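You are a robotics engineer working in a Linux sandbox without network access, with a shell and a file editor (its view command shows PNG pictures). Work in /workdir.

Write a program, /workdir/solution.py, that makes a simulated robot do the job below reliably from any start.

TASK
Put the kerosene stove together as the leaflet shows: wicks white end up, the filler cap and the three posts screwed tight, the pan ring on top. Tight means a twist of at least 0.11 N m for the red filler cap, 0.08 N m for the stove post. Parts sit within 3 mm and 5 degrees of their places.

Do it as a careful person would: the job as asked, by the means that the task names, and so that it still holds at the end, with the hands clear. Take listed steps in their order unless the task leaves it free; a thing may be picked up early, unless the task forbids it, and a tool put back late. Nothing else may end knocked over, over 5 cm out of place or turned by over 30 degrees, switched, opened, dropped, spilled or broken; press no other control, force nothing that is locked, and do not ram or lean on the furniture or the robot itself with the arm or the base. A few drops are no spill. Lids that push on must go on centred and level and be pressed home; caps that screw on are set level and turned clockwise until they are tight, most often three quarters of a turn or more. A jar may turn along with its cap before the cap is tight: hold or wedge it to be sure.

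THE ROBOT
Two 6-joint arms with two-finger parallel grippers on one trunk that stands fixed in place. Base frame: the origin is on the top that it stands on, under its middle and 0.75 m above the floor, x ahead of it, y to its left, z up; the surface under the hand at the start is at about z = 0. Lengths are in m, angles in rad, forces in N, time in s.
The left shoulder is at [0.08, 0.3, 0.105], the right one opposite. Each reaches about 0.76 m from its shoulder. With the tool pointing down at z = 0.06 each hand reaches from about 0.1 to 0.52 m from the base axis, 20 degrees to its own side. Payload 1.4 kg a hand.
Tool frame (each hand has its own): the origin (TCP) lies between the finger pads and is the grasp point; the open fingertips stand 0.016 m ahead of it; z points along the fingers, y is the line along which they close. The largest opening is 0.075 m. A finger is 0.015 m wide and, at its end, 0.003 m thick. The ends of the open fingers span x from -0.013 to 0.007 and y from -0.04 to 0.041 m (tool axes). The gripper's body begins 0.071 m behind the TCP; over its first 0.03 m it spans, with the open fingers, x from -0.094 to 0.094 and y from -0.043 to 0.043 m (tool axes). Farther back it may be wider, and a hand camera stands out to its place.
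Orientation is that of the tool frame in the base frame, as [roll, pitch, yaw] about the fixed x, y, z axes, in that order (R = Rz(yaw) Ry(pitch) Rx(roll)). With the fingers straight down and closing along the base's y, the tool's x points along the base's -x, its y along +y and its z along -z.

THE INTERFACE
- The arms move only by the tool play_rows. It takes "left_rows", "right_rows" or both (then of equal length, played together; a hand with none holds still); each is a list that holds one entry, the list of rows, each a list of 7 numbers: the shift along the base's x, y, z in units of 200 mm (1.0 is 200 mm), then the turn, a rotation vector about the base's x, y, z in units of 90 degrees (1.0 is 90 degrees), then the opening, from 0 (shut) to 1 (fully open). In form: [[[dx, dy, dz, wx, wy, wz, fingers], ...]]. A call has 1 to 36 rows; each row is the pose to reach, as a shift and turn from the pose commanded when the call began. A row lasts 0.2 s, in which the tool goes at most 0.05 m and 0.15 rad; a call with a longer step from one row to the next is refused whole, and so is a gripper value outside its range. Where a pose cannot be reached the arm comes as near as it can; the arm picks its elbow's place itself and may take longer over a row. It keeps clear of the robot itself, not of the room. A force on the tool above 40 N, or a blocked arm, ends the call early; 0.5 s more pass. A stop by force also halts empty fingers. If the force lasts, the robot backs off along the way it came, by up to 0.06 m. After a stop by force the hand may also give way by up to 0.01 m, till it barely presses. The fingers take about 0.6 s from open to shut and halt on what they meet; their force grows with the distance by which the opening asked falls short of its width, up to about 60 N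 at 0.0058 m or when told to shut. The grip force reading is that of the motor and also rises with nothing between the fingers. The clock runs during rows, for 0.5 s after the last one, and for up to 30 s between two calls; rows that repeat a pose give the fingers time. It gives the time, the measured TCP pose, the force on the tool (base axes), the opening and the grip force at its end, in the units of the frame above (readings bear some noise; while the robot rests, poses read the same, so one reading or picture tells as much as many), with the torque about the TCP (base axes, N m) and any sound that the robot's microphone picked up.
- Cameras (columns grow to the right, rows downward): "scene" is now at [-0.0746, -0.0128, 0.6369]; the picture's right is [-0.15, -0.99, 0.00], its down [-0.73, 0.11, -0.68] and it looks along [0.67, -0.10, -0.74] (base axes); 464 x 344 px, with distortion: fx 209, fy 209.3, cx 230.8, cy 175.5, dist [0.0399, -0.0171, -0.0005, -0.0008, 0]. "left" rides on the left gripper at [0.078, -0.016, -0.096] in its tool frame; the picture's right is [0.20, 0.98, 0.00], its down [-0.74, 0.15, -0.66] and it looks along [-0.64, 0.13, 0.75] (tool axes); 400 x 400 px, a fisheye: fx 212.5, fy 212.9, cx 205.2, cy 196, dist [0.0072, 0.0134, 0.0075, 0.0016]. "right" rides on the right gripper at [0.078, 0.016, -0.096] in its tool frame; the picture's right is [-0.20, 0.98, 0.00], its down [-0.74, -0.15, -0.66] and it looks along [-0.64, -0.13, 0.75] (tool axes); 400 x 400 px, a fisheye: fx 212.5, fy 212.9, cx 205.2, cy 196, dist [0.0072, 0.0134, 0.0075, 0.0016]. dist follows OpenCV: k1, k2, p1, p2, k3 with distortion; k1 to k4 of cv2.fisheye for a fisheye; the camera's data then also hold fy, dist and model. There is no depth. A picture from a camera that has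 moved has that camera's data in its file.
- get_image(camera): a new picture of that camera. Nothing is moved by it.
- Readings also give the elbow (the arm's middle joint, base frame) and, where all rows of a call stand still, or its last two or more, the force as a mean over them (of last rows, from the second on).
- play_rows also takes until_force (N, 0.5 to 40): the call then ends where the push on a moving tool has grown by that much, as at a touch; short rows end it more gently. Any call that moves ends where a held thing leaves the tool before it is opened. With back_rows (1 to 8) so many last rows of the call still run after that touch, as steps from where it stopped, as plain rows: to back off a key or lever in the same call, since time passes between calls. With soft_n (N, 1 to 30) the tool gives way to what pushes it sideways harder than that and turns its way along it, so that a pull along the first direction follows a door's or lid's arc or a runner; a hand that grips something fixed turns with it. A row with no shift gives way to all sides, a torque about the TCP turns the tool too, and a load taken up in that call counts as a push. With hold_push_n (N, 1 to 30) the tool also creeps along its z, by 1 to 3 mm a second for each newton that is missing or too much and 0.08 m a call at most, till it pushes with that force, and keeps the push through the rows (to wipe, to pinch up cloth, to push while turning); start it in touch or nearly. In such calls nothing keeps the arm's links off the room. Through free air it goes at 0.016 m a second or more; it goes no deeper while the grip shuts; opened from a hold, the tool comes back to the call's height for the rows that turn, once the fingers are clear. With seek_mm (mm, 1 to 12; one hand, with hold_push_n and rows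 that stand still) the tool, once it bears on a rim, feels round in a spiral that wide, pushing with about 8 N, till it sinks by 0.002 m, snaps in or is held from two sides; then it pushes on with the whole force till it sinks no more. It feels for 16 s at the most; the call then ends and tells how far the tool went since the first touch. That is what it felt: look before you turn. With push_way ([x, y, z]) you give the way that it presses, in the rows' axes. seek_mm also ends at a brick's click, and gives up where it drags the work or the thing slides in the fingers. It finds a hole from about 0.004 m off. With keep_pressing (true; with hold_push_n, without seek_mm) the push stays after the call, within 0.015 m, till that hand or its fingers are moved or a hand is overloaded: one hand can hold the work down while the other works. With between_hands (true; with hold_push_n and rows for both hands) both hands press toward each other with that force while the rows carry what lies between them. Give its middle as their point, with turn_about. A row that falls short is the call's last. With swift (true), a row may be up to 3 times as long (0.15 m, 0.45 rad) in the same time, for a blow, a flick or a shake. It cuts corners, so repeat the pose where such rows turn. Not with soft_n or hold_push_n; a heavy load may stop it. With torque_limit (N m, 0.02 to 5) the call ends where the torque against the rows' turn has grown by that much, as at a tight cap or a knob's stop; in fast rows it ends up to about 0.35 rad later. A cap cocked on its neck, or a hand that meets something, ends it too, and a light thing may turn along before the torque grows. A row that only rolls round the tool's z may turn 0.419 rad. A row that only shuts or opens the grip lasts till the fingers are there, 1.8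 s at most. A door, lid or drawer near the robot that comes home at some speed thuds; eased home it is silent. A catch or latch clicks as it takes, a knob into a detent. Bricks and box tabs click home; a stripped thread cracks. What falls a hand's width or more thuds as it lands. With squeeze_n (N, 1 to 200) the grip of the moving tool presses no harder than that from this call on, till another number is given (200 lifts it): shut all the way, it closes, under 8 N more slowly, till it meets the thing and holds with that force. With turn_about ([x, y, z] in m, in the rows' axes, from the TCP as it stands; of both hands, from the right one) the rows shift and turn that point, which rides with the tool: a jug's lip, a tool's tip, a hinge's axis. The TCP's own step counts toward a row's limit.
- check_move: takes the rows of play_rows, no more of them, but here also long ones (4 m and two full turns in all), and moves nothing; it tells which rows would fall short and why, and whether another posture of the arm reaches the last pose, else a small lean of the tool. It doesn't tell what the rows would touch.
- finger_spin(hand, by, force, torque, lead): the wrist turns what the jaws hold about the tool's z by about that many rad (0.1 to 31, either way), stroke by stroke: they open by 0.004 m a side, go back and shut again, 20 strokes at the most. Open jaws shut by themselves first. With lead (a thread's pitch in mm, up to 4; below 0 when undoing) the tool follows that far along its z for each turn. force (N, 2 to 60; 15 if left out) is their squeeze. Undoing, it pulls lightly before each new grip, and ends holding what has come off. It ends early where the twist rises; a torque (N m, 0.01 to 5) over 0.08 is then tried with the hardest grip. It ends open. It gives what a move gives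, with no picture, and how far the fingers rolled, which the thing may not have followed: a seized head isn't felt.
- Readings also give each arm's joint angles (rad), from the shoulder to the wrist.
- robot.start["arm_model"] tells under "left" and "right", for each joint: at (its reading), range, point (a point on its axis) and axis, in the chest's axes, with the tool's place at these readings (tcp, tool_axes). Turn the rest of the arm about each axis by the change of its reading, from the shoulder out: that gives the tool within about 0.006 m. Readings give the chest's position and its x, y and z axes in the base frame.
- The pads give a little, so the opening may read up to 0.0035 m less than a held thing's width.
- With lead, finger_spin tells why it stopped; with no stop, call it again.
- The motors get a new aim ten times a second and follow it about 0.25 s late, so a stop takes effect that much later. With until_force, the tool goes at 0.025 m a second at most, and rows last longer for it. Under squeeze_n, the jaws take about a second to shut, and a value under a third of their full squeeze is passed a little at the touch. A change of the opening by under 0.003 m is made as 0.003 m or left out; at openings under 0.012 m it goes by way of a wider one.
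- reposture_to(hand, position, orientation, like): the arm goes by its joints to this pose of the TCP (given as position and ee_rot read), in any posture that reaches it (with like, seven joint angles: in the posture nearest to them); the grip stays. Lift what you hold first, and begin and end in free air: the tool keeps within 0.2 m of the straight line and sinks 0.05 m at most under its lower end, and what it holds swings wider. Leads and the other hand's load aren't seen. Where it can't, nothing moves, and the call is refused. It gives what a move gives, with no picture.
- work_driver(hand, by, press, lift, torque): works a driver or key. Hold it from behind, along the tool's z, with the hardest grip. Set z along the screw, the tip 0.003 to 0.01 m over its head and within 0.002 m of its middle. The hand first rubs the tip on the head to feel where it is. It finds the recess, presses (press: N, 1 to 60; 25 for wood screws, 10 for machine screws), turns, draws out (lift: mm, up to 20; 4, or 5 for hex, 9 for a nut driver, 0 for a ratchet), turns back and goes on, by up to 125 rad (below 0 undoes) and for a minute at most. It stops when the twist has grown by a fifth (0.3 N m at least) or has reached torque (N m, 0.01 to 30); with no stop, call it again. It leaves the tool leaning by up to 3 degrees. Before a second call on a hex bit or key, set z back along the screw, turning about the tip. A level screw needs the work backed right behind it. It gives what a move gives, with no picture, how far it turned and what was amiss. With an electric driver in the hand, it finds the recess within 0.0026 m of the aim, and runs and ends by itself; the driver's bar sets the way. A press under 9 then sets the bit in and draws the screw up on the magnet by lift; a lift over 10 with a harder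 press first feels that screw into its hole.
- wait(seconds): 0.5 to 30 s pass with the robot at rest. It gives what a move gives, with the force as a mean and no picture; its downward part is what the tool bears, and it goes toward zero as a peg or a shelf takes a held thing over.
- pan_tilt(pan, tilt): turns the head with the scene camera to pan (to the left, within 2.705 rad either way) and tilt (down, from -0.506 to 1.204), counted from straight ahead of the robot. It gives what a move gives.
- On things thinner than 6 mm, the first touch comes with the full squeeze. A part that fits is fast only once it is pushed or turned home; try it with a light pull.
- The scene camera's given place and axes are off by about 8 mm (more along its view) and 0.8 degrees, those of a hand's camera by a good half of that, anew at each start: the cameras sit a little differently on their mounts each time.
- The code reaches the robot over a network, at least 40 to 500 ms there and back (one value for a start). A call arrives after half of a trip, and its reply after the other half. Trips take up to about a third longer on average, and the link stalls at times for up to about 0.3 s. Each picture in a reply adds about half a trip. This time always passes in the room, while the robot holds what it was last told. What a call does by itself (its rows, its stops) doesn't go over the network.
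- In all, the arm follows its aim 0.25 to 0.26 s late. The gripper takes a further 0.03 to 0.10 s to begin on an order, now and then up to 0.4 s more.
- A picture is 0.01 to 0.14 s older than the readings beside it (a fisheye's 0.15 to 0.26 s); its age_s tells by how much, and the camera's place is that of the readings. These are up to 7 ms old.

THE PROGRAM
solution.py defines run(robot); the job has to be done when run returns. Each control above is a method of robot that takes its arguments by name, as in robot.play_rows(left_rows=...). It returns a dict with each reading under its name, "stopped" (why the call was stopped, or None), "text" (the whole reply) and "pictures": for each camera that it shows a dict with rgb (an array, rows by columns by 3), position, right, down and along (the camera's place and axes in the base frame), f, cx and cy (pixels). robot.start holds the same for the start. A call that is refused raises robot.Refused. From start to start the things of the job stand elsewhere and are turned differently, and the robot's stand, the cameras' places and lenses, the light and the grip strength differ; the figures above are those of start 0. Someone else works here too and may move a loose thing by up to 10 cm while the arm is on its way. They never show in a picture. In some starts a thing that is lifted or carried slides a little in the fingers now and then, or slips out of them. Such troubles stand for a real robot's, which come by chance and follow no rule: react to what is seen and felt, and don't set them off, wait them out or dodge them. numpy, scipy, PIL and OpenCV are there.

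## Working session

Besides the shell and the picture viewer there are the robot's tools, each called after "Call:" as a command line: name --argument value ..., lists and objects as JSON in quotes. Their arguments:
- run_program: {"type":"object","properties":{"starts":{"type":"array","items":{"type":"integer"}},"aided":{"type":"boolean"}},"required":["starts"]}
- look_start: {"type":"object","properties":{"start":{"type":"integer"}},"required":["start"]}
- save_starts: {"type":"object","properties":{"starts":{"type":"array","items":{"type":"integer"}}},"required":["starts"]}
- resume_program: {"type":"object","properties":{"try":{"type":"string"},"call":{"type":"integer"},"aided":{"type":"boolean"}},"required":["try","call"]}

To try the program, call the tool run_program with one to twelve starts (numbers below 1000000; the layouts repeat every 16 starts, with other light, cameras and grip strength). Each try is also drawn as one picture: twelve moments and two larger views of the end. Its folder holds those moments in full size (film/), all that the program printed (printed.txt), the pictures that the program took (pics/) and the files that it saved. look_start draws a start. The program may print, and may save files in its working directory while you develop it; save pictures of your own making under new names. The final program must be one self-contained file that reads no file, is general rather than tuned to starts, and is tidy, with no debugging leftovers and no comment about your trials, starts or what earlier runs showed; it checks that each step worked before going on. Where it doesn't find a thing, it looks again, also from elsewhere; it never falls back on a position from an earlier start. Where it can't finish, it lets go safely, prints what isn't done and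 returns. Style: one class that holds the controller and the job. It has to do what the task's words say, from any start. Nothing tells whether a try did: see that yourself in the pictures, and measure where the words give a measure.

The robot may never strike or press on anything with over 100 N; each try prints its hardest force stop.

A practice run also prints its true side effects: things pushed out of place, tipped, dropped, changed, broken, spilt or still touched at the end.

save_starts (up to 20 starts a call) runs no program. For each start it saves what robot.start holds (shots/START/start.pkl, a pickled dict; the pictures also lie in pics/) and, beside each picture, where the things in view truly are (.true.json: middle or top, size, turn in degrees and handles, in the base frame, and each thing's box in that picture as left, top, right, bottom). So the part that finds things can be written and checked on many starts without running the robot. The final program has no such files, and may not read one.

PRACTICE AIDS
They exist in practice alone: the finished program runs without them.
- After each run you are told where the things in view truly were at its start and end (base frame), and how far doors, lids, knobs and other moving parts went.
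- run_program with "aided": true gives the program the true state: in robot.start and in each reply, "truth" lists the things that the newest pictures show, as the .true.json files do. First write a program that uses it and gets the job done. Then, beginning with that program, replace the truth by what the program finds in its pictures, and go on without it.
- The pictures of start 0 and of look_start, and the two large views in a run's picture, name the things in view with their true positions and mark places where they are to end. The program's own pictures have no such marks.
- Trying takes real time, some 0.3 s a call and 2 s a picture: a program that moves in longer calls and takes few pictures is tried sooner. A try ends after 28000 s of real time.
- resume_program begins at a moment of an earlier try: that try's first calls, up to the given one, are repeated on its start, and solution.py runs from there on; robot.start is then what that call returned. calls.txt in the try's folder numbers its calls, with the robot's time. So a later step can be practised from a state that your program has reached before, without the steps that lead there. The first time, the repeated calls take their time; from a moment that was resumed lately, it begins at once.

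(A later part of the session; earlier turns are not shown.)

```bash
cd /workdir && ls && wc -l src/*.py && cat src/i_hand.py
```

```text
build.sh
dev
old
pics
runs
shots
solution.py
src
start0
tmp
  168 src/a_geom.py
   85 src/b_shapes.py
  194 src/c_fit.py
  155 src/d_arm.py
  177 src/e_find.py
   54 src/f_parts.py
  220 src/g_move.py
  180 src/h_look.py
  195 src/i_hand.py
  128 src/j_job.py
 1556 total

    # Handling parts

    def ease(self, arm, poses, grip, heights, gap, ignore):
        """How well the hand can come along a part's axis to a grip, for each of the part's poses."""
        q, margin = joints_for(arm, poses[:, None] @ raised(grip, np.array(heights)))
        room = np.full(margin.shape, -1.0)
        room[margin > 0] = self.room(arm, q[margin > 0], hand_balls(arm, gap), ignore)
        room, margin, roll = room.min(-1), margin.min(-1), np.abs(q[..., 5]).max(-1)
        return (np.minimum(room / 0.015, 1) + 2 * np.minimum(room / 0.004 - 1, 0) - 0.1 * roll ** 2
                + np.minimum(margin, 0.3) + 4 * np.minimum(margin - 0.2, 0) + 20 * np.minimum(margin - 0.08, 0))

    def plan(self, arm, body, site):
        """The best way for an arm to take a part and to put it at its site: the grip, and how both are turned."""
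        hold = HOLDS[body.kind]
        turns = yawed(np.arange(0, 2 * np.pi - 0.01, SYMMETRY.get(body.kind, 10 * DEG)))
        if hold.wall and body.pose[2, 2] < 0.5:
            turns = np.vstack([turns, turns @ make_pose(body.shape.height * UP, turn([np.pi, 0, 0]))])
        sites = site @ (turns if body.kind == "ring" else yawed(np.arange(36) * 10 * DEG))
        if body.kind == "ring":
            spots = [(polar(0.058, FINS[0], hold.height), FINS[0] + flip) for flip in (0, np.pi)]
        else:
            spots = [([0, side * hold.wall, hold.height], 0.0) for side in ((-1, 1) if hold.wall else (0,))]
        options, seats, own_side = [], self.tank.pose @ sites, min(2 * arm.side * spot(body.pose)[1], 0.2)
        for pitch in hold.pitches:
            for place, heading in spots:
                grip = pointing(place, heading, pitch) @ make_pose(-PINCH)
                taking = self.ease(arm, body.pose @ turns, grip, (0, 0.04), hold.opening, body)
                putting = self.ease(arm, seats, grip, (hold.rest, hold.entry + 0.01, hold.over), hold.release, body)
                sweeps = np.zeros(len(sites))
                if hold.thread:
                    turning = self.ease(arm, seats, grip, (hold.seat, hold.rest), hold.release, body)
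                    wide, short = [np.min([np.roll(turning, k) for k in range(-n, n + 1)], 0) for n in (6, 3)]
                    putting = np.minimum(putting, np.maximum(wide, short - 0.8))
                    sweeps = np.where(wide > short - 0.8, 120, 60) * DEG
                best = putting.argmax()
                score = min(taking.max(), putting[best]) + 0.2 * (taking.max() + putting[best]) + own_side
                options.append(Data(score=score, blocked=taking.max() < -5, arm=arm, body=body, grip=grip,
                                    turn=turns[taking.argmax()], site=sites[best], sweep=sweeps[best],
                                    on_thread=False, screwed=False, tries=0))
        return max(options, key=lambda option: option.score)

    def pick(self, plan):
        """Grips a loose part."""
        arm, body, hold = plan.arm, plan.body, HOLDS[plan.body.kind]
        body.pose = body.pose @ plan.turn
        arm.opening = hold.opening
        self.make_way(arm, body.pose @ plan.grip)
        self.travel(arm, body.pose @ raised(plan.grip, 0.04))
        view = self.look(arm)
        upright = spread(0.0018, 0.001, rise=0.0005, yaw=0.03 * (body.kind in SYMMETRY))
        track(body, [view], self.world(), upright if body.pose[2, 2] > np.cos(4 * DEG) else spread(0.003, 0.02))
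        if certainty(body, [view], self.world()) < CERTAIN:
            self.forget(body)
            raise RuntimeError(f"the {hold.name} isn't where it was")
        body.origin, goal = body.pose, body.pose @ plan.grip
        self.glide(arm, body.pose @ raised(plan.grip, 0.002), 0.5)
        self.settle(arm, goal, PINCH, 0.0018)
        self.set_fingers(arm, 0.0, squeeze_n=hold.squeeze)
        self.forget(body)
        if not self.grips(arm, body):
            raise RuntimeError(f"the {arm.hand} hand missed the {hold.name}")
        slip = move_between(inverse(plan.grip), inverse(tool_pose(arm)) @ body.pose)
        arm.held, arm.grip = body, moved(inverse(plan.grip), slip * [1, 0, 1, 0, 1, 0])

    def lift_clear(self, arm):
        """Raises the held part off the board, out of the rack or off the stove."""
        foot = within(self.tank.pose, spot(tool_pose(arm) @ arm.grip))
        on_stove = np.hypot(*foot[:2]) < 0.12
        level = HOLDS[arm.held.kind].over if on_stove else spot(arm.held.origin)[2] - BOARD_LEVEL + 0.045
        self.lift(arm, max(level - foot[2], 0.005))

    def goal(self, arm, site, level):
        """The tool's pose that brings the held part's foot to a level over its site."""
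        return self.tank.pose @ raised(site, level) @ inverse(arm.grip)

    def dip(self, arm, q, depth):
        """The joint angles that lower the part by the shoulder alone, which keeps it in line best."""
        pose, pivots, axes = true_chain(arm, q)
        return q - AXES[1] * depth / jacobian(spot(pose @ arm.grip), pivots, axes)[2, 1]

    def lower(self, arm, level):
        """Dips the held part's foot to a level above the board."""
        height = within(self.tank.pose, spot(tool_pose(arm) @ arm.grip))[2]
        self.follow(arm, np.array([arm.q, self.dip(arm, arm.q, height - level)]), 0.15, free=False)

    def line_up(self, arm, site, backdrops):
        """Brings the held part to where a dip takes it into its guide."""
        hold = HOLDS[arm.held.kind]
        for _ in range(4):
            self.find_held(arm, *backdrops)
            height = within(self.tank.pose, spot(arm.held.pose))[2] - hold.entry
            entering = joints_for(arm, self.goal(arm, site, hold.entry), arm.q)[0]
            goal = tool_pose(arm, self.dip(arm, entering, -np.clip(height, hold.hover - 0.006, hold.hover)))
            miss = np.linalg.norm(move_between(arm.held.pose, goal @ arm.grip) * [1, 1, 0.5, 0.05, 0.05, 0.02])
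            if miss > 0.006:
                self.glide(arm, goal, 0.3)
            self.settle(arm, goal, spot(arm.grip), hold.play, hold.levers)
            if miss < 0.002 + hold.play:
                return

    def put(self, plan):
        """Brings the held part to its site and lowers it onto its guide."""
        arm, body, site, hold = plan.arm, plan.body, plan.site, HOLDS[plan.body.kind]
        stops = joints_for(arm, np.array([self.goal(arm, site, level) for level in (hold.entry, hold.over)]))[0]
        self.watch(self.other(arm), plan, stops)
        behind = self.see_stove(self.other(arm))
        self.follow_stove([behind])
        self.travel(arm, self.goal(arm, site, hold.over))
        body.pose = tool_pose(arm) @ arm.grip
        before = self.see_stove(arm)
        if not (before.sure or self.see_stove(self.other(arm)).sure):
            raise RuntimeError("the stove isn't where it was")
        if hold.over > hold.entry + 0.04:
            before.pose = eye_pose(arm)
            track(body, [before], self.world(), self.grip_spread(arm))
            arm.grip = inverse(tool_pose(arm)) @ body.pose
        body.turned, depth = 0.0, hold.entry - hold.rest
        for _ in range(4):
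            aside = moved(site, np.r_[polar(0.0004 * min(plan.tries, 4), 2.4 * plan.tries), 0, 0, 0])
            plan.tries += 1
            self.glide(arm, self.goal(arm, aside, hold.entry + hold.hover), 0.5)
            self.line_up(arm, aside, (before, behind))
            self.lower(arm, hold.entry - 0.006)
            self.glide(arm, self.goal(arm, aside, hold.rest - 0.003), 0.3, free=False)
            self.find_held(arm, before, behind)
            miss = move_between(raised(site, hold.entry), inverse(self.tank.pose) @ body.pose)
            if -miss[2] > max(0.4 * depth, depth - 0.008) and np.hypot(*miss[:2]) < 0.007:
                return
        raise RuntimeError(f"the {hold.name} won't go on")

    def let_go(self, arm, opening):
        """Opens the fingers and raises them off the part."""
        arm.held = None
        self.set_fingers(arm, opening)
        self.lift(arm, 0.04)
        arm.bias = np.eye(4)

    def set_down(self, arm):
        """Puts the held part back where it was taken from."""
        body, arm.bias = arm.held, np.eye(4)
        goal = body.origin @ inverse(arm.grip)
        self.make_way(arm, goal)
        self.travel(arm, raised(goal, 0.04))
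        self.glide(arm, raised(goal, 0.01), 0.4)
        self.settle(arm, raised(goal, 0.01), spot(arm.grip), 0.001, (0.03, 0.003))
        self.lower(arm, spot(body.origin)[2] - BOARD_LEVEL - 0.002)
        body.pose = body.origin
        self.loose.append(body)
        self.let_go(arm, HOLDS[body.kind].opening)

    def swing(self, plan, end, pace, **options):
        """Swings the hand round a screwed part's axis, to an angle from its sweep's middle; tells how far it went."""
        def angle():
            return yaw_of(inverse(self.tank.pose @ plan.site) @ tool_pose(plan.arm) @ plan.arm.grip)

        hold, start = HOLDS[plan.body.kind], angle()
        level = np.interp(plan.body.turned, [0, hold.thread], [hold.rest, hold.seat])
        goals = self.goal(plan.arm, plan.site @ yawed(np.linspace(start, end, 16)), level)
        self.trace(plan.arm, goals, pace, free=False, **options)
        return start - angle()

    def stroke(self, plan, sweep, pace, **options):
        """Turns a part clockwise, with a new grip unless it has just been set on."""
        arm, body, hold = plan.arm, plan.body, HOLDS[plan.body.kind]
        if body.turned:
            arm.opening = hold.release
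            self.swing(plan, sweep / 2, 3.2, swift=True)
        arm.opening = 0.0
        body.turned += max(self.swing(plan, -sweep / 2, pace, **options), 0.05)
        if not self.grips(arm, body):
            raise RuntimeError(f"the {arm.hand} hand has lost its grip on the {hold.name}")

    def screw(self, plan):
        """Runs a part down its thread with a light grip, and turns it on with a firm one until it is tight.

        Joint friction can mimic the rise of the twist, above all as a stroke sets out. So a short stroke without a
        limit follows each rise: the grip slides round a tight part, and the twist can be read at the stroke's end.
        """
        arm, body, hold, squeeze = plan.arm, plan.body, HOLDS[plan.body.kind], 30
        self.park(self.other(arm))
        arm.held = None
        self.loose.append(body)
        while body.turned + plan.sweep < hold.thread - 10 * DEG:
            self.stroke(plan, plan.sweep, 2.4, swift=True, squeeze_n=15)
        for _ in range(12):
            sweep = plan.sweep if body.turned < hold.thread else 60 * DEG
            self.stroke(plan, sweep, 1.2, squeeze_n=squeeze, torque_limit=TWIST_RISE)
            if "torque" in str(self.reply["stopped"]):
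                self.stroke(plan, 25 * DEG, 1.2, squeeze_n=squeeze)
                squeeze += 3
            if self.reply[arm.hand + "_moment"][2] > TIGHT:
                plan.screwed = True
                return
        raise RuntimeError(f"the {hold.name} won't get tight")
```

```bash
cd /workdir && cat src/h_look.py
```

```text
    # Looking

    def look(self, arm):
        """A picture from a hand's camera, with both hands masked."""
        view = make_view(self.robot.get_image(camera=arm.hand)["pictures"][arm.hand])
        view.pose, view.arm, view.q = eye_pose(arm), arm, arm.q
        for each in self.arms:
            for corners in hand_pieces(each):
                cover(view, corners)
        return view

    def learn_arms(self):
        """Finds the tank, then measures each arm's errors from pictures of it; returns those pictures."""
        self.tank = find_tank(make_view(self.robot.start["pictures"]["scene"]))
        for arm in self.arms:
            now = tool_pose(arm)
            self.glide(arm, pointing(spot(now) + 0.1 * UP, self.bearing(arm, spot(now)), 25 * DEG), 0.7)
        if self.tank is None:
            raise RuntimeError("the tank isn't in sight")
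        views = []
        for arm in self.arms:
            arm.opening = FULL_GAP
            for aside, *posture in LOOKOUTS:
                heading = self.bearing(arm, spot(self.tank.pose)) + arm.side * aside * DEG
                self.travel(arm, self.posture(arm, heading, *posture))
                view = self.look(arm)
                views.append(view)
                if register(view, [self.tank], [], (4 if arm.sightings else 9) * DEG):
                    arm.sightings.append((arm.q, view.pose, view.doubt))
                    calibrate(arm)
            if len(arm.sightings) < 4:
                raise RuntimeError(f"the {arm.hand} camera doesn't make out the tank")
        for view in views:
            view.pose = eye_pose(view.arm, view.q)
        return views

    def add_loose(self, bodies):
        """Notes parts that were found, and under each wick its piece of the rack."""
        self.loose += bodies
        self.loose += [make_body("rack", raised(body.pose, -RACK_LEVEL)) for body in bodies if body.kind == "wick"]

    def survey(self, views):
        """Finds all parts in the pictures, the large ones first."""
        for kind in ("ring", "shield", "wide", "narrow", "spreader", "post", "cap", "wick"):
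            self.add_loose(find_parts(kind, sum(step[0] == kind for step in STEPS), views, self.world()))

    def look_round(self, place):
        """Yields more and more pictures of the board, first from where a place is seen best."""
        posts = [(arm, self.posture(arm, arm.side * aside * DEG, *rest))
                 for arm in self.arms for aside, *rest in SEARCH_POSTS]
        posts.sort(key=lambda post: np.linalg.norm((placed(post[1], np.array([-0.06, 0, 0.1])) - place)[:2]))
        views = []
        for arm, pose in posts[:14]:
            if not arm.held and self.room(arm, joints_for(arm, pose)[0], hand_balls(arm, FULL_GAP)) > 0.02:
                arm.opening = FULL_GAP
                self.make_way(arm, pose)
                self.travel(arm, pose)
                views.append(self.look(arm))
                yield views

    def look_for(self, kind, place, attempt):
        """Searches the board for a missing part, from more sides at each attempt; lists what it found."""
        for views in self.look_round(place):
            if len(views) in (2, 4, 7, 10) and len(views) >= min(2 * attempt, 7):
                found = find_parts(kind, 1, views, self.world())
                if not found and len(views) >= 7 and SHAPES[kind].radius > 0.04:
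                    found = find_fallen(kind, views, self.world(), place)
                if found:
                    self.add_loose(found)
                    return found
        return []

    def review(self, place):
        """Looks at the larger parts round a place, and finds again those that have been moved."""
        views = max(islice(self.look_round(place), 4), key=len, default=[])
        for body in self.loose if views else ():
            near = np.hypot(*(spot(body.pose) - place)[:2]) < 0.25
            if near and body.shape.radius > 0.025 and certainty(body, views, self.world()) < CERTAIN / 2:
                for found in find_parts(body.kind, 1, views, [other for other in self.world() if other is not body]):
                    body.pose = found.pose

    def watch(self, arm, plan, other_q):
        """Brings a free hand's camera to where it sees a part's site from the side, across the other camera's view."""
        focus = placed(self.tank.pose, spot(plan.site) + HOLDS[plan.body.kind].entry * UP)
        choices = grid((AXES[0], 60, 15), (AXES[1], 0.045, 0.03), (AXES[2], 0.06, 0.03), (AXES[3], 15, 10))
        turns, backs, ups, pitches = choices[:, :4].T
        headings = self.bearing(arm, focus) + turns * DEG
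        poses = pointing(focus + polar(-0.12 - backs, headings, 0.08 + ups), headings, (35 + pitches) * DEG)
        poses = np.concatenate([tool_pose(arm)[None], poses])
        q, margin = joints_for(arm, poses)
        eyes = eye_pose(arm, q)
        sight = focus - spot(eyes)
        other_sight = focus - spot(eye_pose(self.other(arm), other_q[0]))
        crossing = np.abs(np.cross(unit(sight * [1, 1, 0]), unit(other_sight * [1, 1, 0]))[:, 2])
        x, y, z = (sight[:, None] @ poses[:, :3, :3])[:, 0].T
        askew = np.maximum(np.abs(np.arctan2([-x, y], z).T / DEG - [16, 0]) - [9, 25], 0).sum(1)
        score = (crossing - 6 * np.linalg.norm(sight, axis=1) + np.minimum(0.5 * unit(-sight)[:, 2], 0.3)
                 - 0.1 * askew - 10 * np.maximum(0.15 - margin, 0))
        score[0] += 0.3
        best = np.argsort(-score)[:150]
        room = np.min([self.elbow_room(arm, q[best], self.balls(arm, FULL_GAP), each) for each in other_q], 0)
        score = score[best] - 100 * np.maximum(0.02 - room, 0)
        round_focus = focus + polar(0.012, np.arange(8) * np.pi / 4, 0.003)
        score -= [2 * hidden(round_focus, eye, self.world()).mean() for eye in spot(eyes[best])]
        if best[score.argmax()] > 0:
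            arm.opening = FULL_GAP
            self.make_way(arm, poses[best[score.argmax()]], 0.025)
            self.travel(arm, poses[best[score.argmax()]])

    def see_stove(self, arm, part=None, span=1.5 * DEG):
        """A hand's picture, its camera's pose corrected by the stove's outline, of which a part may hide some."""
        view = self.look(arm)
        marks, screens = [self.tank], [body for body in [part] + [each.held for each in self.arms] if body]
        for body in self.fitted:
            vague = body.kind == "wick" or body.kind == "post" and distance_to([body], spot(view.pose)[None]) < 0.06
            (screens if vague else marks).append(body)
        screens = [make_body(body.kind, body.pose, halo=0.003) for body in screens]
        view.sure = register(view, marks, self.loose + screens, span)
        if not view.sure:
            view.pose, view.doubt = eye_pose(arm), spread(0.003, 0.004)
        return view

    def shift_stove(self, pose):
        """Takes the tank, with all that is fitted to it, to stand at a new place and yaw."""
        change = yawed(yaw_of(pose), np.r_[spot(pose)[:2], BOARD_LEVEL]) @ inverse(self.tank.pose)
        for body in [self.tank] + self.fitted:
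            body.pose = change @ body.pose

    def follow_stove(self, views):
        """Takes up the stove's creep, as far as corrected pictures show it."""
        poses = [eye_pose(view.arm, view.q) @ inverse(view.pose) @ self.tank.pose for view in views if view.sure]
        creep = sum((move_between(self.tank.pose, pose) for pose in poses), np.zeros(6)) / (len(poses) + 0.5)
        self.shift_stove(moved(self.tank.pose, creep))

    def find_stove(self):
        """Makes sure of the stove's place: the parked hands judge between the scene camera's and the believed one."""
        for arm in self.arms:
            self.park(arm)
        scene = make_view(self.robot.get_image(camera="scene")["pictures"]["scene"])
        guesses = []
        for pose in [tank.pose for tank in (find_tank(scene, yaw_of(self.tank.pose), 45 * DEG), self.tank) if tank]:
            self.shift_stove(pose)
            views = [self.see_stove(arm, span=2.5 * DEG) for arm in self.arms]
            guesses.append(Data(pose=pose, views=views, matched=sum(view.matched for view in views if view.sure)))
        best = max(guesses, key=lambda guess: guess.matched)
        self.shift_stove(best.pose)
        self.follow_stove(best.views)

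    def grip_spread(self, arm):
        """The covariance of a held part's pose: it slides and swings along the pads more easily than across them."""
        tool, wobble = tool_pose(arm), 0.006 + 0.2 * HOLDS[arm.held.kind].wall
        axes, lever = tool[:3, :3].T, spot(arm.held.pose) - placed(tool, PINCH)
        shifts = np.pad(axes, ((0, 0), (0, 3))) * [[0.0018], [0.0012], [0.0018]]
        swings = np.c_[np.cross(axes, lever), axes] * [[wobble], [0.02], [wobble]]
        return shifts.T @ shifts + swings.T @ swings

    def find_held(self, arm, before, behind):
        """Measures the hand and its part beside the stove, with both hands' cameras.

        The part's edges are those that its own hand's camera had before too, and that the other didn't have behind it.
        """
        body = arm.held
        body.pose = tool_pose(arm) @ arm.grip
        own, side = self.see_stove(arm), self.see_stove(self.other(arm))
        if not (own.sure or side.sure):
            raise RuntimeError("the stove isn't where it was")
        arm.bias = own.pose @ inverse(eye_pose(arm)) @ arm.bias
        own.grain = own.grain * (0.35 + 0.65 * shared_edges(own, before))
        side.grain = side.grain * (1 - 0.8 * shared_edges(side, behind))
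        body.pose = tool_pose(arm) @ arm.grip
        carry = AXES.copy()
        carry[:3, 3:] = np.cross(spot(own.pose) - spot(body.pose), np.eye(3)).T
        hand_spread = 2 * carry @ own.doubt @ carry.T
        track(body, [own, side], self.world(), self.grip_spread(arm))
        arm.grip = inverse(tool_pose(arm)) @ body.pose
        if side.sure:
            track(body, [side], self.world(), hand_spread)
            arm.bias = body.pose @ inverse(tool_pose(arm) @ arm.grip) @ arm.bias
        return own, side
```

```bash
cd /workdir && cat src/j_job.py
```

```text
    # The job

    def forget(self, body):
        self.loose = [other for other in self.loose if other is not body]

    def lacks(self, kind):
        """Whether a part of this kind is unaccounted for."""
        bodies = self.world() + [arm.held for arm in self.arms if arm.held]
        return sum(body.kind == kind for body in bodies) < sum(step[0] == kind for step in STEPS)

    def near(self, place, site, distance):
        return np.hypot(*within(self.tank.pose @ site, place)[:2]) < distance

    def check_seat(self, plan):
        """Looks for a part at its site. It counts as fitted if it sits right, and as loose if it is there otherwise."""
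        body, hold = plan.body, HOLDS[plan.body.kind]
        self.forget(body)
        seat = body.pose = self.tank.pose @ raised(plan.site, hold.seat)
        views = [self.see_stove(arm, body) for arm in self.arms]
        track(body, views, self.world(), spread(0.0012, 0.012, rise=0.003, yaw=0.2 * (body.kind == "post")))
        miss = move_between(seat, body.pose)
        if certainty(body, views, self.world()) < CERTAIN:
            print(f"the {hold.name} isn't at its site")
            return False
        lean = np.hypot(*miss[3:5])
        high = miss[2] > 0.003 or miss[2] + lean * body.shape.radius > 0.005
        if high or lean > 4 * DEG or np.hypot(*miss[:2]) > 0.007 or (hold.thread and not plan.screwed):
            print(f"the {hold.name} isn't home")
            body.turned *= not plan.screwed
            self.loose.append(body)
            return False
        body.pose = moved(seat, miss * ([0, 0, 0, 0, 0, 1] if hold.thread else [1, 1, 1, 0, 0, 0]))
        self.fitted.append(body)
        self.follow_stove(views)
        return True

    def choose(self, kind, site, last_seen, attempt):
        """The best plan for the next part of a kind; one that is at the site already comes first."""
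        found = self.look_for(kind, last_seen, attempt) if self.lacks(kind) else []
        bodies = [body for body in self.loose if body.kind == kind]
        if not bodies:
            raise RuntimeError(f"no {HOLDS[kind].name} is to be found")
        there = [body for body in bodies if self.near(spot(body.pose), site, 0.015)]
        plans = [self.plan(arm, body, site) for arm in self.arms for body in there or found or bodies]
        plan = max(plans, key=lambda plan: plan.score)
        if plan.blocked:
            self.forget(plan.body)
            raise RuntimeError(f"no hand can get at the {HOLDS[kind].name}")
        if there and HOLDS[kind].thread:
            level = within(self.tank.pose, spot(plan.body.pose))[2]
            plan.on_thread, plan.turn, plan.body.pose = True, np.eye(4), self.tank.pose @ raised(plan.site, level)
        return plan

    def back_off(self, plan):
        """Gets clear after a mishap, and makes sure of where the stove is and of what a hand has met."""
        arm = plan.arm
        if arm.held:
            self.lift_clear(arm)
        elif arm.opening == 0 or spot(tool_pose(arm))[2] < 0.2:
            self.let_go(arm, max(arm.opening, HOLDS[plan.body.kind].release))
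        arm.bias = np.eye(4)
        self.find_stove()
        while self.bumps:
            self.review(self.bumps.pop())

    def mount(self, kind, site):
        """Fetches a part of a kind and fits it at its site, with a few tries."""
        hold, plan, last_seen = HOLDS[kind], None, spot(self.tank.pose)
        stands_well = SHAPES[kind].radius > SHAPES[kind].height / 4
        for attempt in range(7):
            try:
                if plan:
                    last_seen = spot(tool_pose(plan.arm))
                    self.back_off(plan)
                    if attempt in (2, 4) and plan.arm.held and stands_well:
                        self.set_down(plan.arm)
                    if self.lacks(kind) and self.near(last_seen, site, 0.09):
                        self.watch(plan.arm, plan, self.other(plan.arm).q[None])
                        if self.check_seat(plan):
                            return
                if not (plan and plan.arm.held):
                    plan = self.choose(kind, site, last_seen, attempt)
                    self.pick(plan)
                    if not plan.on_thread:
                        self.lift_clear(plan.arm)
                if not plan.on_thread:
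                    self.put(plan)
                if hold.thread:
                    self.screw(plan)
                self.let_go(plan.arm, hold.release)
                if self.check_seat(plan):
                    return
            except (RuntimeError, self.robot.Refused) as trouble:
                print(trouble)
        raise RuntimeError(f"the {hold.name} can't be fitted")

    def withdraw(self, arm):
        """Leaves a hand empty and clear of the stove."""
        for attempt in range(3):
            try:
                if attempt:
                    self.lift(arm, 0.02)
                if arm.held:
                    self.set_down(arm)
                elif arm.opening == 0:
                    self.let_go(arm, arm.gap + 0.012)
                return self.park(arm)
            except (RuntimeError, self.robot.Refused) as trouble:
                print(trouble)

    def build(self):
        """Does the leaflet's steps in their order, and says which are left if one of them fails."""
        try:
            self.survey(self.learn_arms())
            for kind, place in STEPS:
                self.mount(kind, make_pose(place * [1, 1, 0]))
        except (RuntimeError, self.robot.Refused) as trouble:
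            left = ", ".join(HOLDS[kind].name for kind, _ in STEPS[len(self.fitted):])
            print(f"Stopped: {trouble}. Not fitted: {left}.")
        else:
            print("The stove is assembled.")
        for arm in self.arms if self.tank else ():
            self.withdraw(arm)


def run(robot):
    StoveBuilder(robot).build()
```

```bash
cd /workdir && cat src/c_fit.py src/f_parts.py
```

```text
# Matching outlines to pictures

def outline(body, view, spacing):
    """Points and directions along the edges that a body could show to a camera."""
    eye = within(body.pose, spot(view.pose))
    points, ways = [np.zeros((0, 3))], [np.zeros((0, 3))]

    def steps(length, middle, least):
        n = int(np.clip(length * view.focal[0] / np.linalg.norm(eye - middle) / spacing, least, 90))
        return (np.arange(n) + 0.5) / n

    def line(a, b):
        share = steps(np.linalg.norm(b - a), (a + b) / 2, 1)
        points.append(a + np.outer(share, b - a))
        ways.append(np.tile(unit(b - a), (len(share), 1)))

    for d in body.shape.drums:
        reach = np.hypot(eye[0] - d.x, eye[1] - d.y)
        for key, z, r in (("b", d.z0, d.r0), ("t", d.z1, d.r1), ("j", d.z0, d.bore0), ("i", d.z1, d.bore1)):
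            if key in d.edges and (key != "i" or eye[2] - z > 0.15 * reach):
                angle = 2 * np.pi * steps(2 * np.pi * r, [d.x, d.y, z], 8)
                points.append(polar(r, angle, z) + [d.x, d.y, 0])
                ways.append(polar(1, angle + np.pi / 2))
        if "s" in d.edges and reach > 1.1 * d.r0:
            for side in (-1, 1):
                angle = np.arctan2(eye[1] - d.y, eye[0] - d.x) + side * np.arccos(d.r0 / reach)
                line(polar(d.r0, angle, d.z0) + [d.x, d.y, 0], polar(d.r1, angle, d.z1) + [d.x, d.y, 0])
    for a, b in body.shape.lines:
        line(a, b)
    return placed(body.pose, np.vstack(points)), np.vstack(ways) @ body.pose[:3, :3].T


def hidden(points, eye, bodies):
    """Which points lie behind one of the bodies, seen from the eye."""
    out = np.zeros(len(points), bool)
    for body in bodies:
        x, y, z0, z1, outer, bore = body.shape.solids[:, :, None]
        start, slack = within(body.pose, points), 0.0004 - body.halo
        way = within(body.pose, eye) - start
        rise = np.where(np.abs(way[:, 2]) < 1e-6, 1e-6, way[:, 2])
        a, b = (z0 + slack - start[:, 2]) / rise, (z1 - slack - start[:, 2]) / rise
        first, last = np.maximum(np.minimum(a, b), 0), np.minimum(np.maximum(a, b), 1)
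        px, py = start[:, 0] - x, start[:, 1] - y
        nearest = np.clip(-(px * way[:, 0] + py * way[:, 1]) / (way[:, 0] ** 2 + way[:, 1] ** 2 + 1e-12), first, last)
        radius = [np.hypot(px + t * way[:, 0], py + t * way[:, 1]) for t in (nearest, first, last)]
        out |= ((first < last) & (radius[0] < outer - slack) & (np.maximum(*radius[1:]) > bore + slack)).any(0)
    return out


def shown(body, view, world, spacing=4.0):
    """The part of a body's outline that no body hides."""
    points, ways = outline(body, view, spacing)
    keep = ~hidden(points, spot(view.pose), [body] + [other for other in world if other is not body])
    return points[keep], ways[keep]


def across(view, points, ways):
    """The pixels of an outline, and its normals in the picture."""
    pixels = project(view, points)
    along = unit(project(view, points + 1e-4 * ways) - pixels)
    return pixels, np.stack([-along[..., 1], along[..., 0]], -1)


def agreement(view, points, ways, changes, blur):
    """How well an outline lies on the picture's edges after each of the given changes of pose."""
    field = cv2.GaussianBlur(view.grain, (0, 0), blur) * view.free[..., None]
    total = np.zeros(len(changes))
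    for i in range(0, len(changes) if len(points) else 0, 1000):
        part = changes[i:i + 1000]
        pixels, normals = across(view, placed(part, points), ways @ part[:, :3, :3].transpose(0, 2, 1))
        seen, nx, ny = sample(field, pixels), normals[..., 0], normals[..., 1]
        total[i:i + 1000] = (seen[..., 0] * (nx ** 2 - ny ** 2) + 2 * seen[..., 1] * nx * ny).sum(1)
    return total


def wick_probes(body, view, world):
    """Unhidden points on and around a wick, and which of them lie on its brass tube."""
    toward = unit(within(body.pose, spot(view.pose)) * [1, 1, 0])
    z, aside = map(np.ravel, np.meshgrid(np.arange(-0.002, 0.059, 0.004), [-0.007, -0.0025, 0.0025, 0.007]))
    inside = np.abs(aside) < body.shape.radius
    local = np.outer(z, UP) + np.outer(aside, np.cross(UP, toward)) + np.outer(0.004 * inside, toward)
    points = placed(body.pose, local)
    keep = ~hidden(points, spot(view.pose), [other for other in world if other is not body])
    return points[keep], (inside & (z > 0) & (z < 0.052))[keep]


def support(body, poses, views, world, blur=1.0, spacing=4.0):
    """How well the views agree with a body in each of the trial poses: by its outline, and a wick by its colour too."""
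    changes = poses @ inverse(body.pose)
    total = sum(agreement(view, *shown(body, view, world, spacing), changes, blur) for view in views)
    for view in views if body.kind == "wick" else ():
        points, brass = wick_probes(body, view, world)
        seen = sample((view.brass - 0.5) * view.free, project(view, placed(changes, points)))
        total += seen @ np.where(brass, 2.0, -1.0)
    return total


def best_pose(body, poses, views, world, blur=1.0, spacing=4.0):
    return poses[support(body, poses, views, world, blur, spacing).argmax()]


def shared_edges(view, earlier):
    """For each pixel, how much of its edge an earlier picture of the same camera has too."""
    return np.clip((view.grain * earlier.grain).sum(2) / ((view.grain ** 2).sum(2) + 0.02), 0, 1)[..., None]


def best_camera(view, poses, costs, bodies, world, blur, spacing):
    """That of the camera's trial poses from which the bodies agree best with its picture, counting their costs."""
    points, ways = map(np.vstack, zip(*[shown(body, view, world, spacing) for body in bodies]))
    return poses[(agreement(view, points, ways, view.pose @ inverse(poses), blur) - costs).argmax()]


def nearest_edges(view, pixels, normals, reach):
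    """How far along its normal each outline point is from an edge in the picture, and that edge's strength."""
    steps = np.arange(-reach - 1, reach + 1.01, 0.25)
    side = np.c_[normals[:, 1], -normals[:, 0]]
    spots = pixels[:, None] + normals[:, None] * steps[:, None]
    profile = sum(sample(view.smooth, spots + k * side[:, None], cv2.INTER_CUBIC) for k in (-1.2, 0, 1.2)) / 3
    slope = np.linalg.norm(profile[:, 4:] - profile[:, :-4], axis=2)
    steps = steps[3:-3]
    peak = (slope[:, 1:-1] >= slope[:, :-2]) & (slope[:, 1:-1] > slope[:, 2:])
    best = (np.sqrt(slope[:, 1:-1]) * peak * np.exp(-(steps / reach) ** 2)).argmax(1)
    row = np.arange(len(pixels))
    a, b, c = slope[row, best], slope[row, best + 1], slope[row, best + 2]
    offset = steps[best] + 0.125 * np.clip((a - c) / np.minimum(a - 2 * b + c, -1e-6), -1, 1)
    return offset, b * peak[row, best]


def spread(shift=0.0, lean=0.0, rise=None, yaw=None):
    """The covariance of a move."""
    sizes = [shift, shift, shift if rise is None else rise, lean, lean, lean if yaw is None else yaw]
    return np.diag(sizes) ** 2 + 1e-12 * AXES


def fit(views, bodies, spreads, world, reaches, believed=None):
    """Moves cameras and bodies together, each within its spread, until the outlines lie on the pictures' edges.

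    Each body may also look a little thicker or thinner than it is. Each thing is left with the covariance of its
    pose (doubt) and the counts of its visible and matched outline points.
    """
    things = views + bodies
    stiffness = block_diag(*[block_diag(np.linalg.inv(covariance), 0.0003 ** -2) for covariance in spreads])
    total = np.zeros((len(things), 7))
    if believed is not None:
        total[-1, :6] = move_between(believed, bodies[-1].pose)
    for reach in reaches:
        slopes, gaps, weights = [np.zeros((0, len(things), 7))], [[]], [[]]
        for v, view in enumerate(views):
            for b, body in enumerate(bodies, len(views)):
                points, ways = shown(body, view, world)
                keep = in_sight(view, points)
                points = points[keep]
                outward = unit(within(body.pose, points) * [1, 1, 0]) @ body.pose[:3, :3].T * (body.kind != "tank")
                points = points + total[b, 6] * outward
                pixels, normals = across(view, points, ways[keep])
                gap, strength = nearest_edges(view, pixels, normals, reach)
                pull = ((project(view, points + 1e-5 * np.eye(3)[:, None]) - pixels) * normals).sum(2).T / 1e-5
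                slope = np.zeros((len(points), len(things), 7))
                slope[:, v, :6] = -np.c_[pull, np.cross(points - spot(view.pose), pull)]
                slope[:, b] = np.c_[pull, np.cross(points - spot(body.pose), pull), (pull * outward).sum(1)]
                slopes.append(slope)
                gaps.append(gap)
                weights.append(np.clip((strength - 3) / 10, 0, 1))
        slopes, gaps, weights = np.vstack(slopes).reshape(-1, total.size), np.concatenate(gaps), np.concatenate(weights)
        step = np.zeros(total.size)
        for k in range(6):
            trust = weights / (1 + ((gaps - slopes @ step) / (reach * (0.6 if k < 2 else 0.3))) ** 2) / 0.8 ** 2
            normal = (slopes.T * trust) @ slopes + stiffness
            step = np.linalg.solve(normal, (slopes.T * trust) @ gaps - stiffness @ total.ravel())
        total += step.reshape(-1, 7)
        for thing, move in zip(things, step.reshape(-1, 7)):
            thing.pose = moved(thing.pose, move[:6])
    good = (np.abs(gaps - slopes @ step) < 0.8) & (weights > 0.2)
    doubt = np.linalg.inv(normal)
    for i, thing in enumerate(things):
        own = slice(7 * i, 7 * i + 6)
        mine = slopes[:, own].any(1)
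        thing.doubt, thing.visible, thing.matched = doubt[own, own], mine.sum(), good[mine].sum()


def track(body, views, world, covariance):
    """Finds a body near its believed pose: tries many poses, closer and closer, then fits the best of them."""
    believed, root, best = body.pose, np.linalg.cholesky(covariance), np.zeros(6)
    spacing = np.clip(60 * np.sqrt(body.shape.radius * body.shape.height) + 2, 3, 7)
    scatter = np.random.default_rng(0).normal(size=(4, 4000, 6)) * np.linspace(0, 1, 4000)[:, None] ** 0.3
    for steps, scale, blur in zip(scatter, (2.5, 1.2, 0.5, 0.2), (1.8, 1.3, 1.0, 0.8)):
        trials = best + scale * steps
        poses = moved(believed, trials @ root.T)
        choice = (support(body, poses, views, world, blur, spacing) - 6 * np.log1p((trials ** 2).sum(1) / 3)).argmax()
        best, body.pose = trials[choice], poses[choice]
    spreads = [spread()] * len(views) + [covariance * max(1, best @ best / 6)]
    fit(views, [body], spreads, world, (2.5, 2, 1.5, 1.5), believed)


# Where the hands look from at first: degrees aside of the tank, then the rest of StoveBuilder.posture's arguments.
LOOKOUTS = [(0, 0.27, 0.25, 27, 0, 0), (-14, 0.34, 0.27, 35, 30, 0), (0, 0.37, 0.21, 22, 0, -30),
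            (14, 0.40, 0.26, 33, -25, 25), (38, 0.36, 0.22, 25, -35, 0), (45, 0.22, 0.20, 15, -20, 0)]
# Where they look from for a missing thing: degrees outward of straight ahead, reach, height and pitch.
SEARCH_POSTS = [(aside, *rest) for aside in (-55, -30, -5, 20)
                for rest in ((0.19, 0.19, 12), (0.26, 0.25, 27), (0.35, 0.22, 24))]
# The point between the fingertips that holds things, in the tool frame.
PINCH = np.array([-0.003, 0, 0.008])
# In N m: the rise of the twist that ends a stroke, and the twist from which a cap or post surely is tight.
TWIST_RISE = 0.18
TIGHT = 0.22


def way_of_holding(name, height, width, opening, pitches, levels, play, wall=0.0, turns=0, squeeze=35,
                   levers=(0.01, 0.003), hover=0.011):
    """How a part is held and put in its place.

    It is pinched at a height, on its axis or on its wall. The levels are those of its foot above the board: where it
    is brought to, where it meets its guide, where the hand stops lowering it and where it is seated. It hovers over its
    guide while it is lined up, and the levers tell how much a lean and a turn count against its play. The turns are
    those of its thread.
    """
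    over, entry, rest, seat = levels
    return Data(name=name, height=height, wall=wall, width=width, opening=opening, release=(width + opening) / 2,
                pitches=np.array(pitches) * DEG, squeeze=squeeze, over=over, entry=entry, rest=rest, seat=seat,
                play=play, levers=levers, hover=hover, thread=turns * 2 * np.pi)


HOLDS = {
    "cap": way_of_holding("filler cap", height=0.013, width=0.029, opening=0.048, pitches=(20, 26, 32),
                          levels=(0.1, 0.072, 0.066, 0.06), play=0.0008, turns=3),
    "wick": way_of_holding("wick", height=0.046, width=0.009, opening=0.027, pitches=(20, 25, 30),
                           levels=(0.128, 0.1, 0.08, 0.06), play=0.0006),
    "narrow": way_of_holding("narrow sleeve", height=0.074, width=0.055, opening=0.073, pitches=(22, 28, 34),
                             levels=(0.145, 0.109, 0.1, 0.1), play=0.0012),
    "wide": way_of_holding("wide sleeve", height=0.076, width=0.0028, opening=0.022, pitches=(34, 39, 45),
                           levels=(0.2, 0.107, 0.1, 0.1), play=0.0012, wall=0.048, levers=(0.025, 0.003), hover=0.013),
    "spreader": way_of_holding("flame spreader", height=0.021, width=0.0145, opening=0.032, pitches=(22, 28, 34),
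                               levels=(0.215, 0.185, 0.178, 0.178), play=0.001),
    "post": way_of_holding("post", height=0.124, width=0.015, opening=0.040, pitches=(28, 35, 42, 50),
                           levels=(0.105, 0.0765, 0.069, 0.0636), play=0.0007, turns=4),
    "shield": way_of_holding("heat shield", height=0.086, width=0.003, opening=0.022, pitches=(42, 46, 50),
                             levels=(0.228, 0.107, 0.1, 0.1), play=0.0012, wall=0.0605, squeeze=60,
                             levers=(0.03, 0.003), hover=0.013),
    "ring": way_of_holding("pan ring", height=0.014, width=0.004, opening=0.024, pitches=(35, 39, 43, 47),
                           levels=(0.243, 0.2156, 0.2017, 0.2017), play=0.0007, squeeze=60,
                           levers=(0.037, 0.066), hover=0.018),
}
# The leaflet's steps: each part and its place on the tank.
STEPS = ([("cap", NECK)] + [("wick", WICK_HOLES[i]) for i in (5, 0, 4, 1, 3, 2)]
         + [(kind, np.zeros(3)) for kind in ("narrow", "wide", "spreader")]
         + [("post", stud) for stud in STUDS] + [(kind, np.zeros(3)) for kind in ("shield", "ring")])
```

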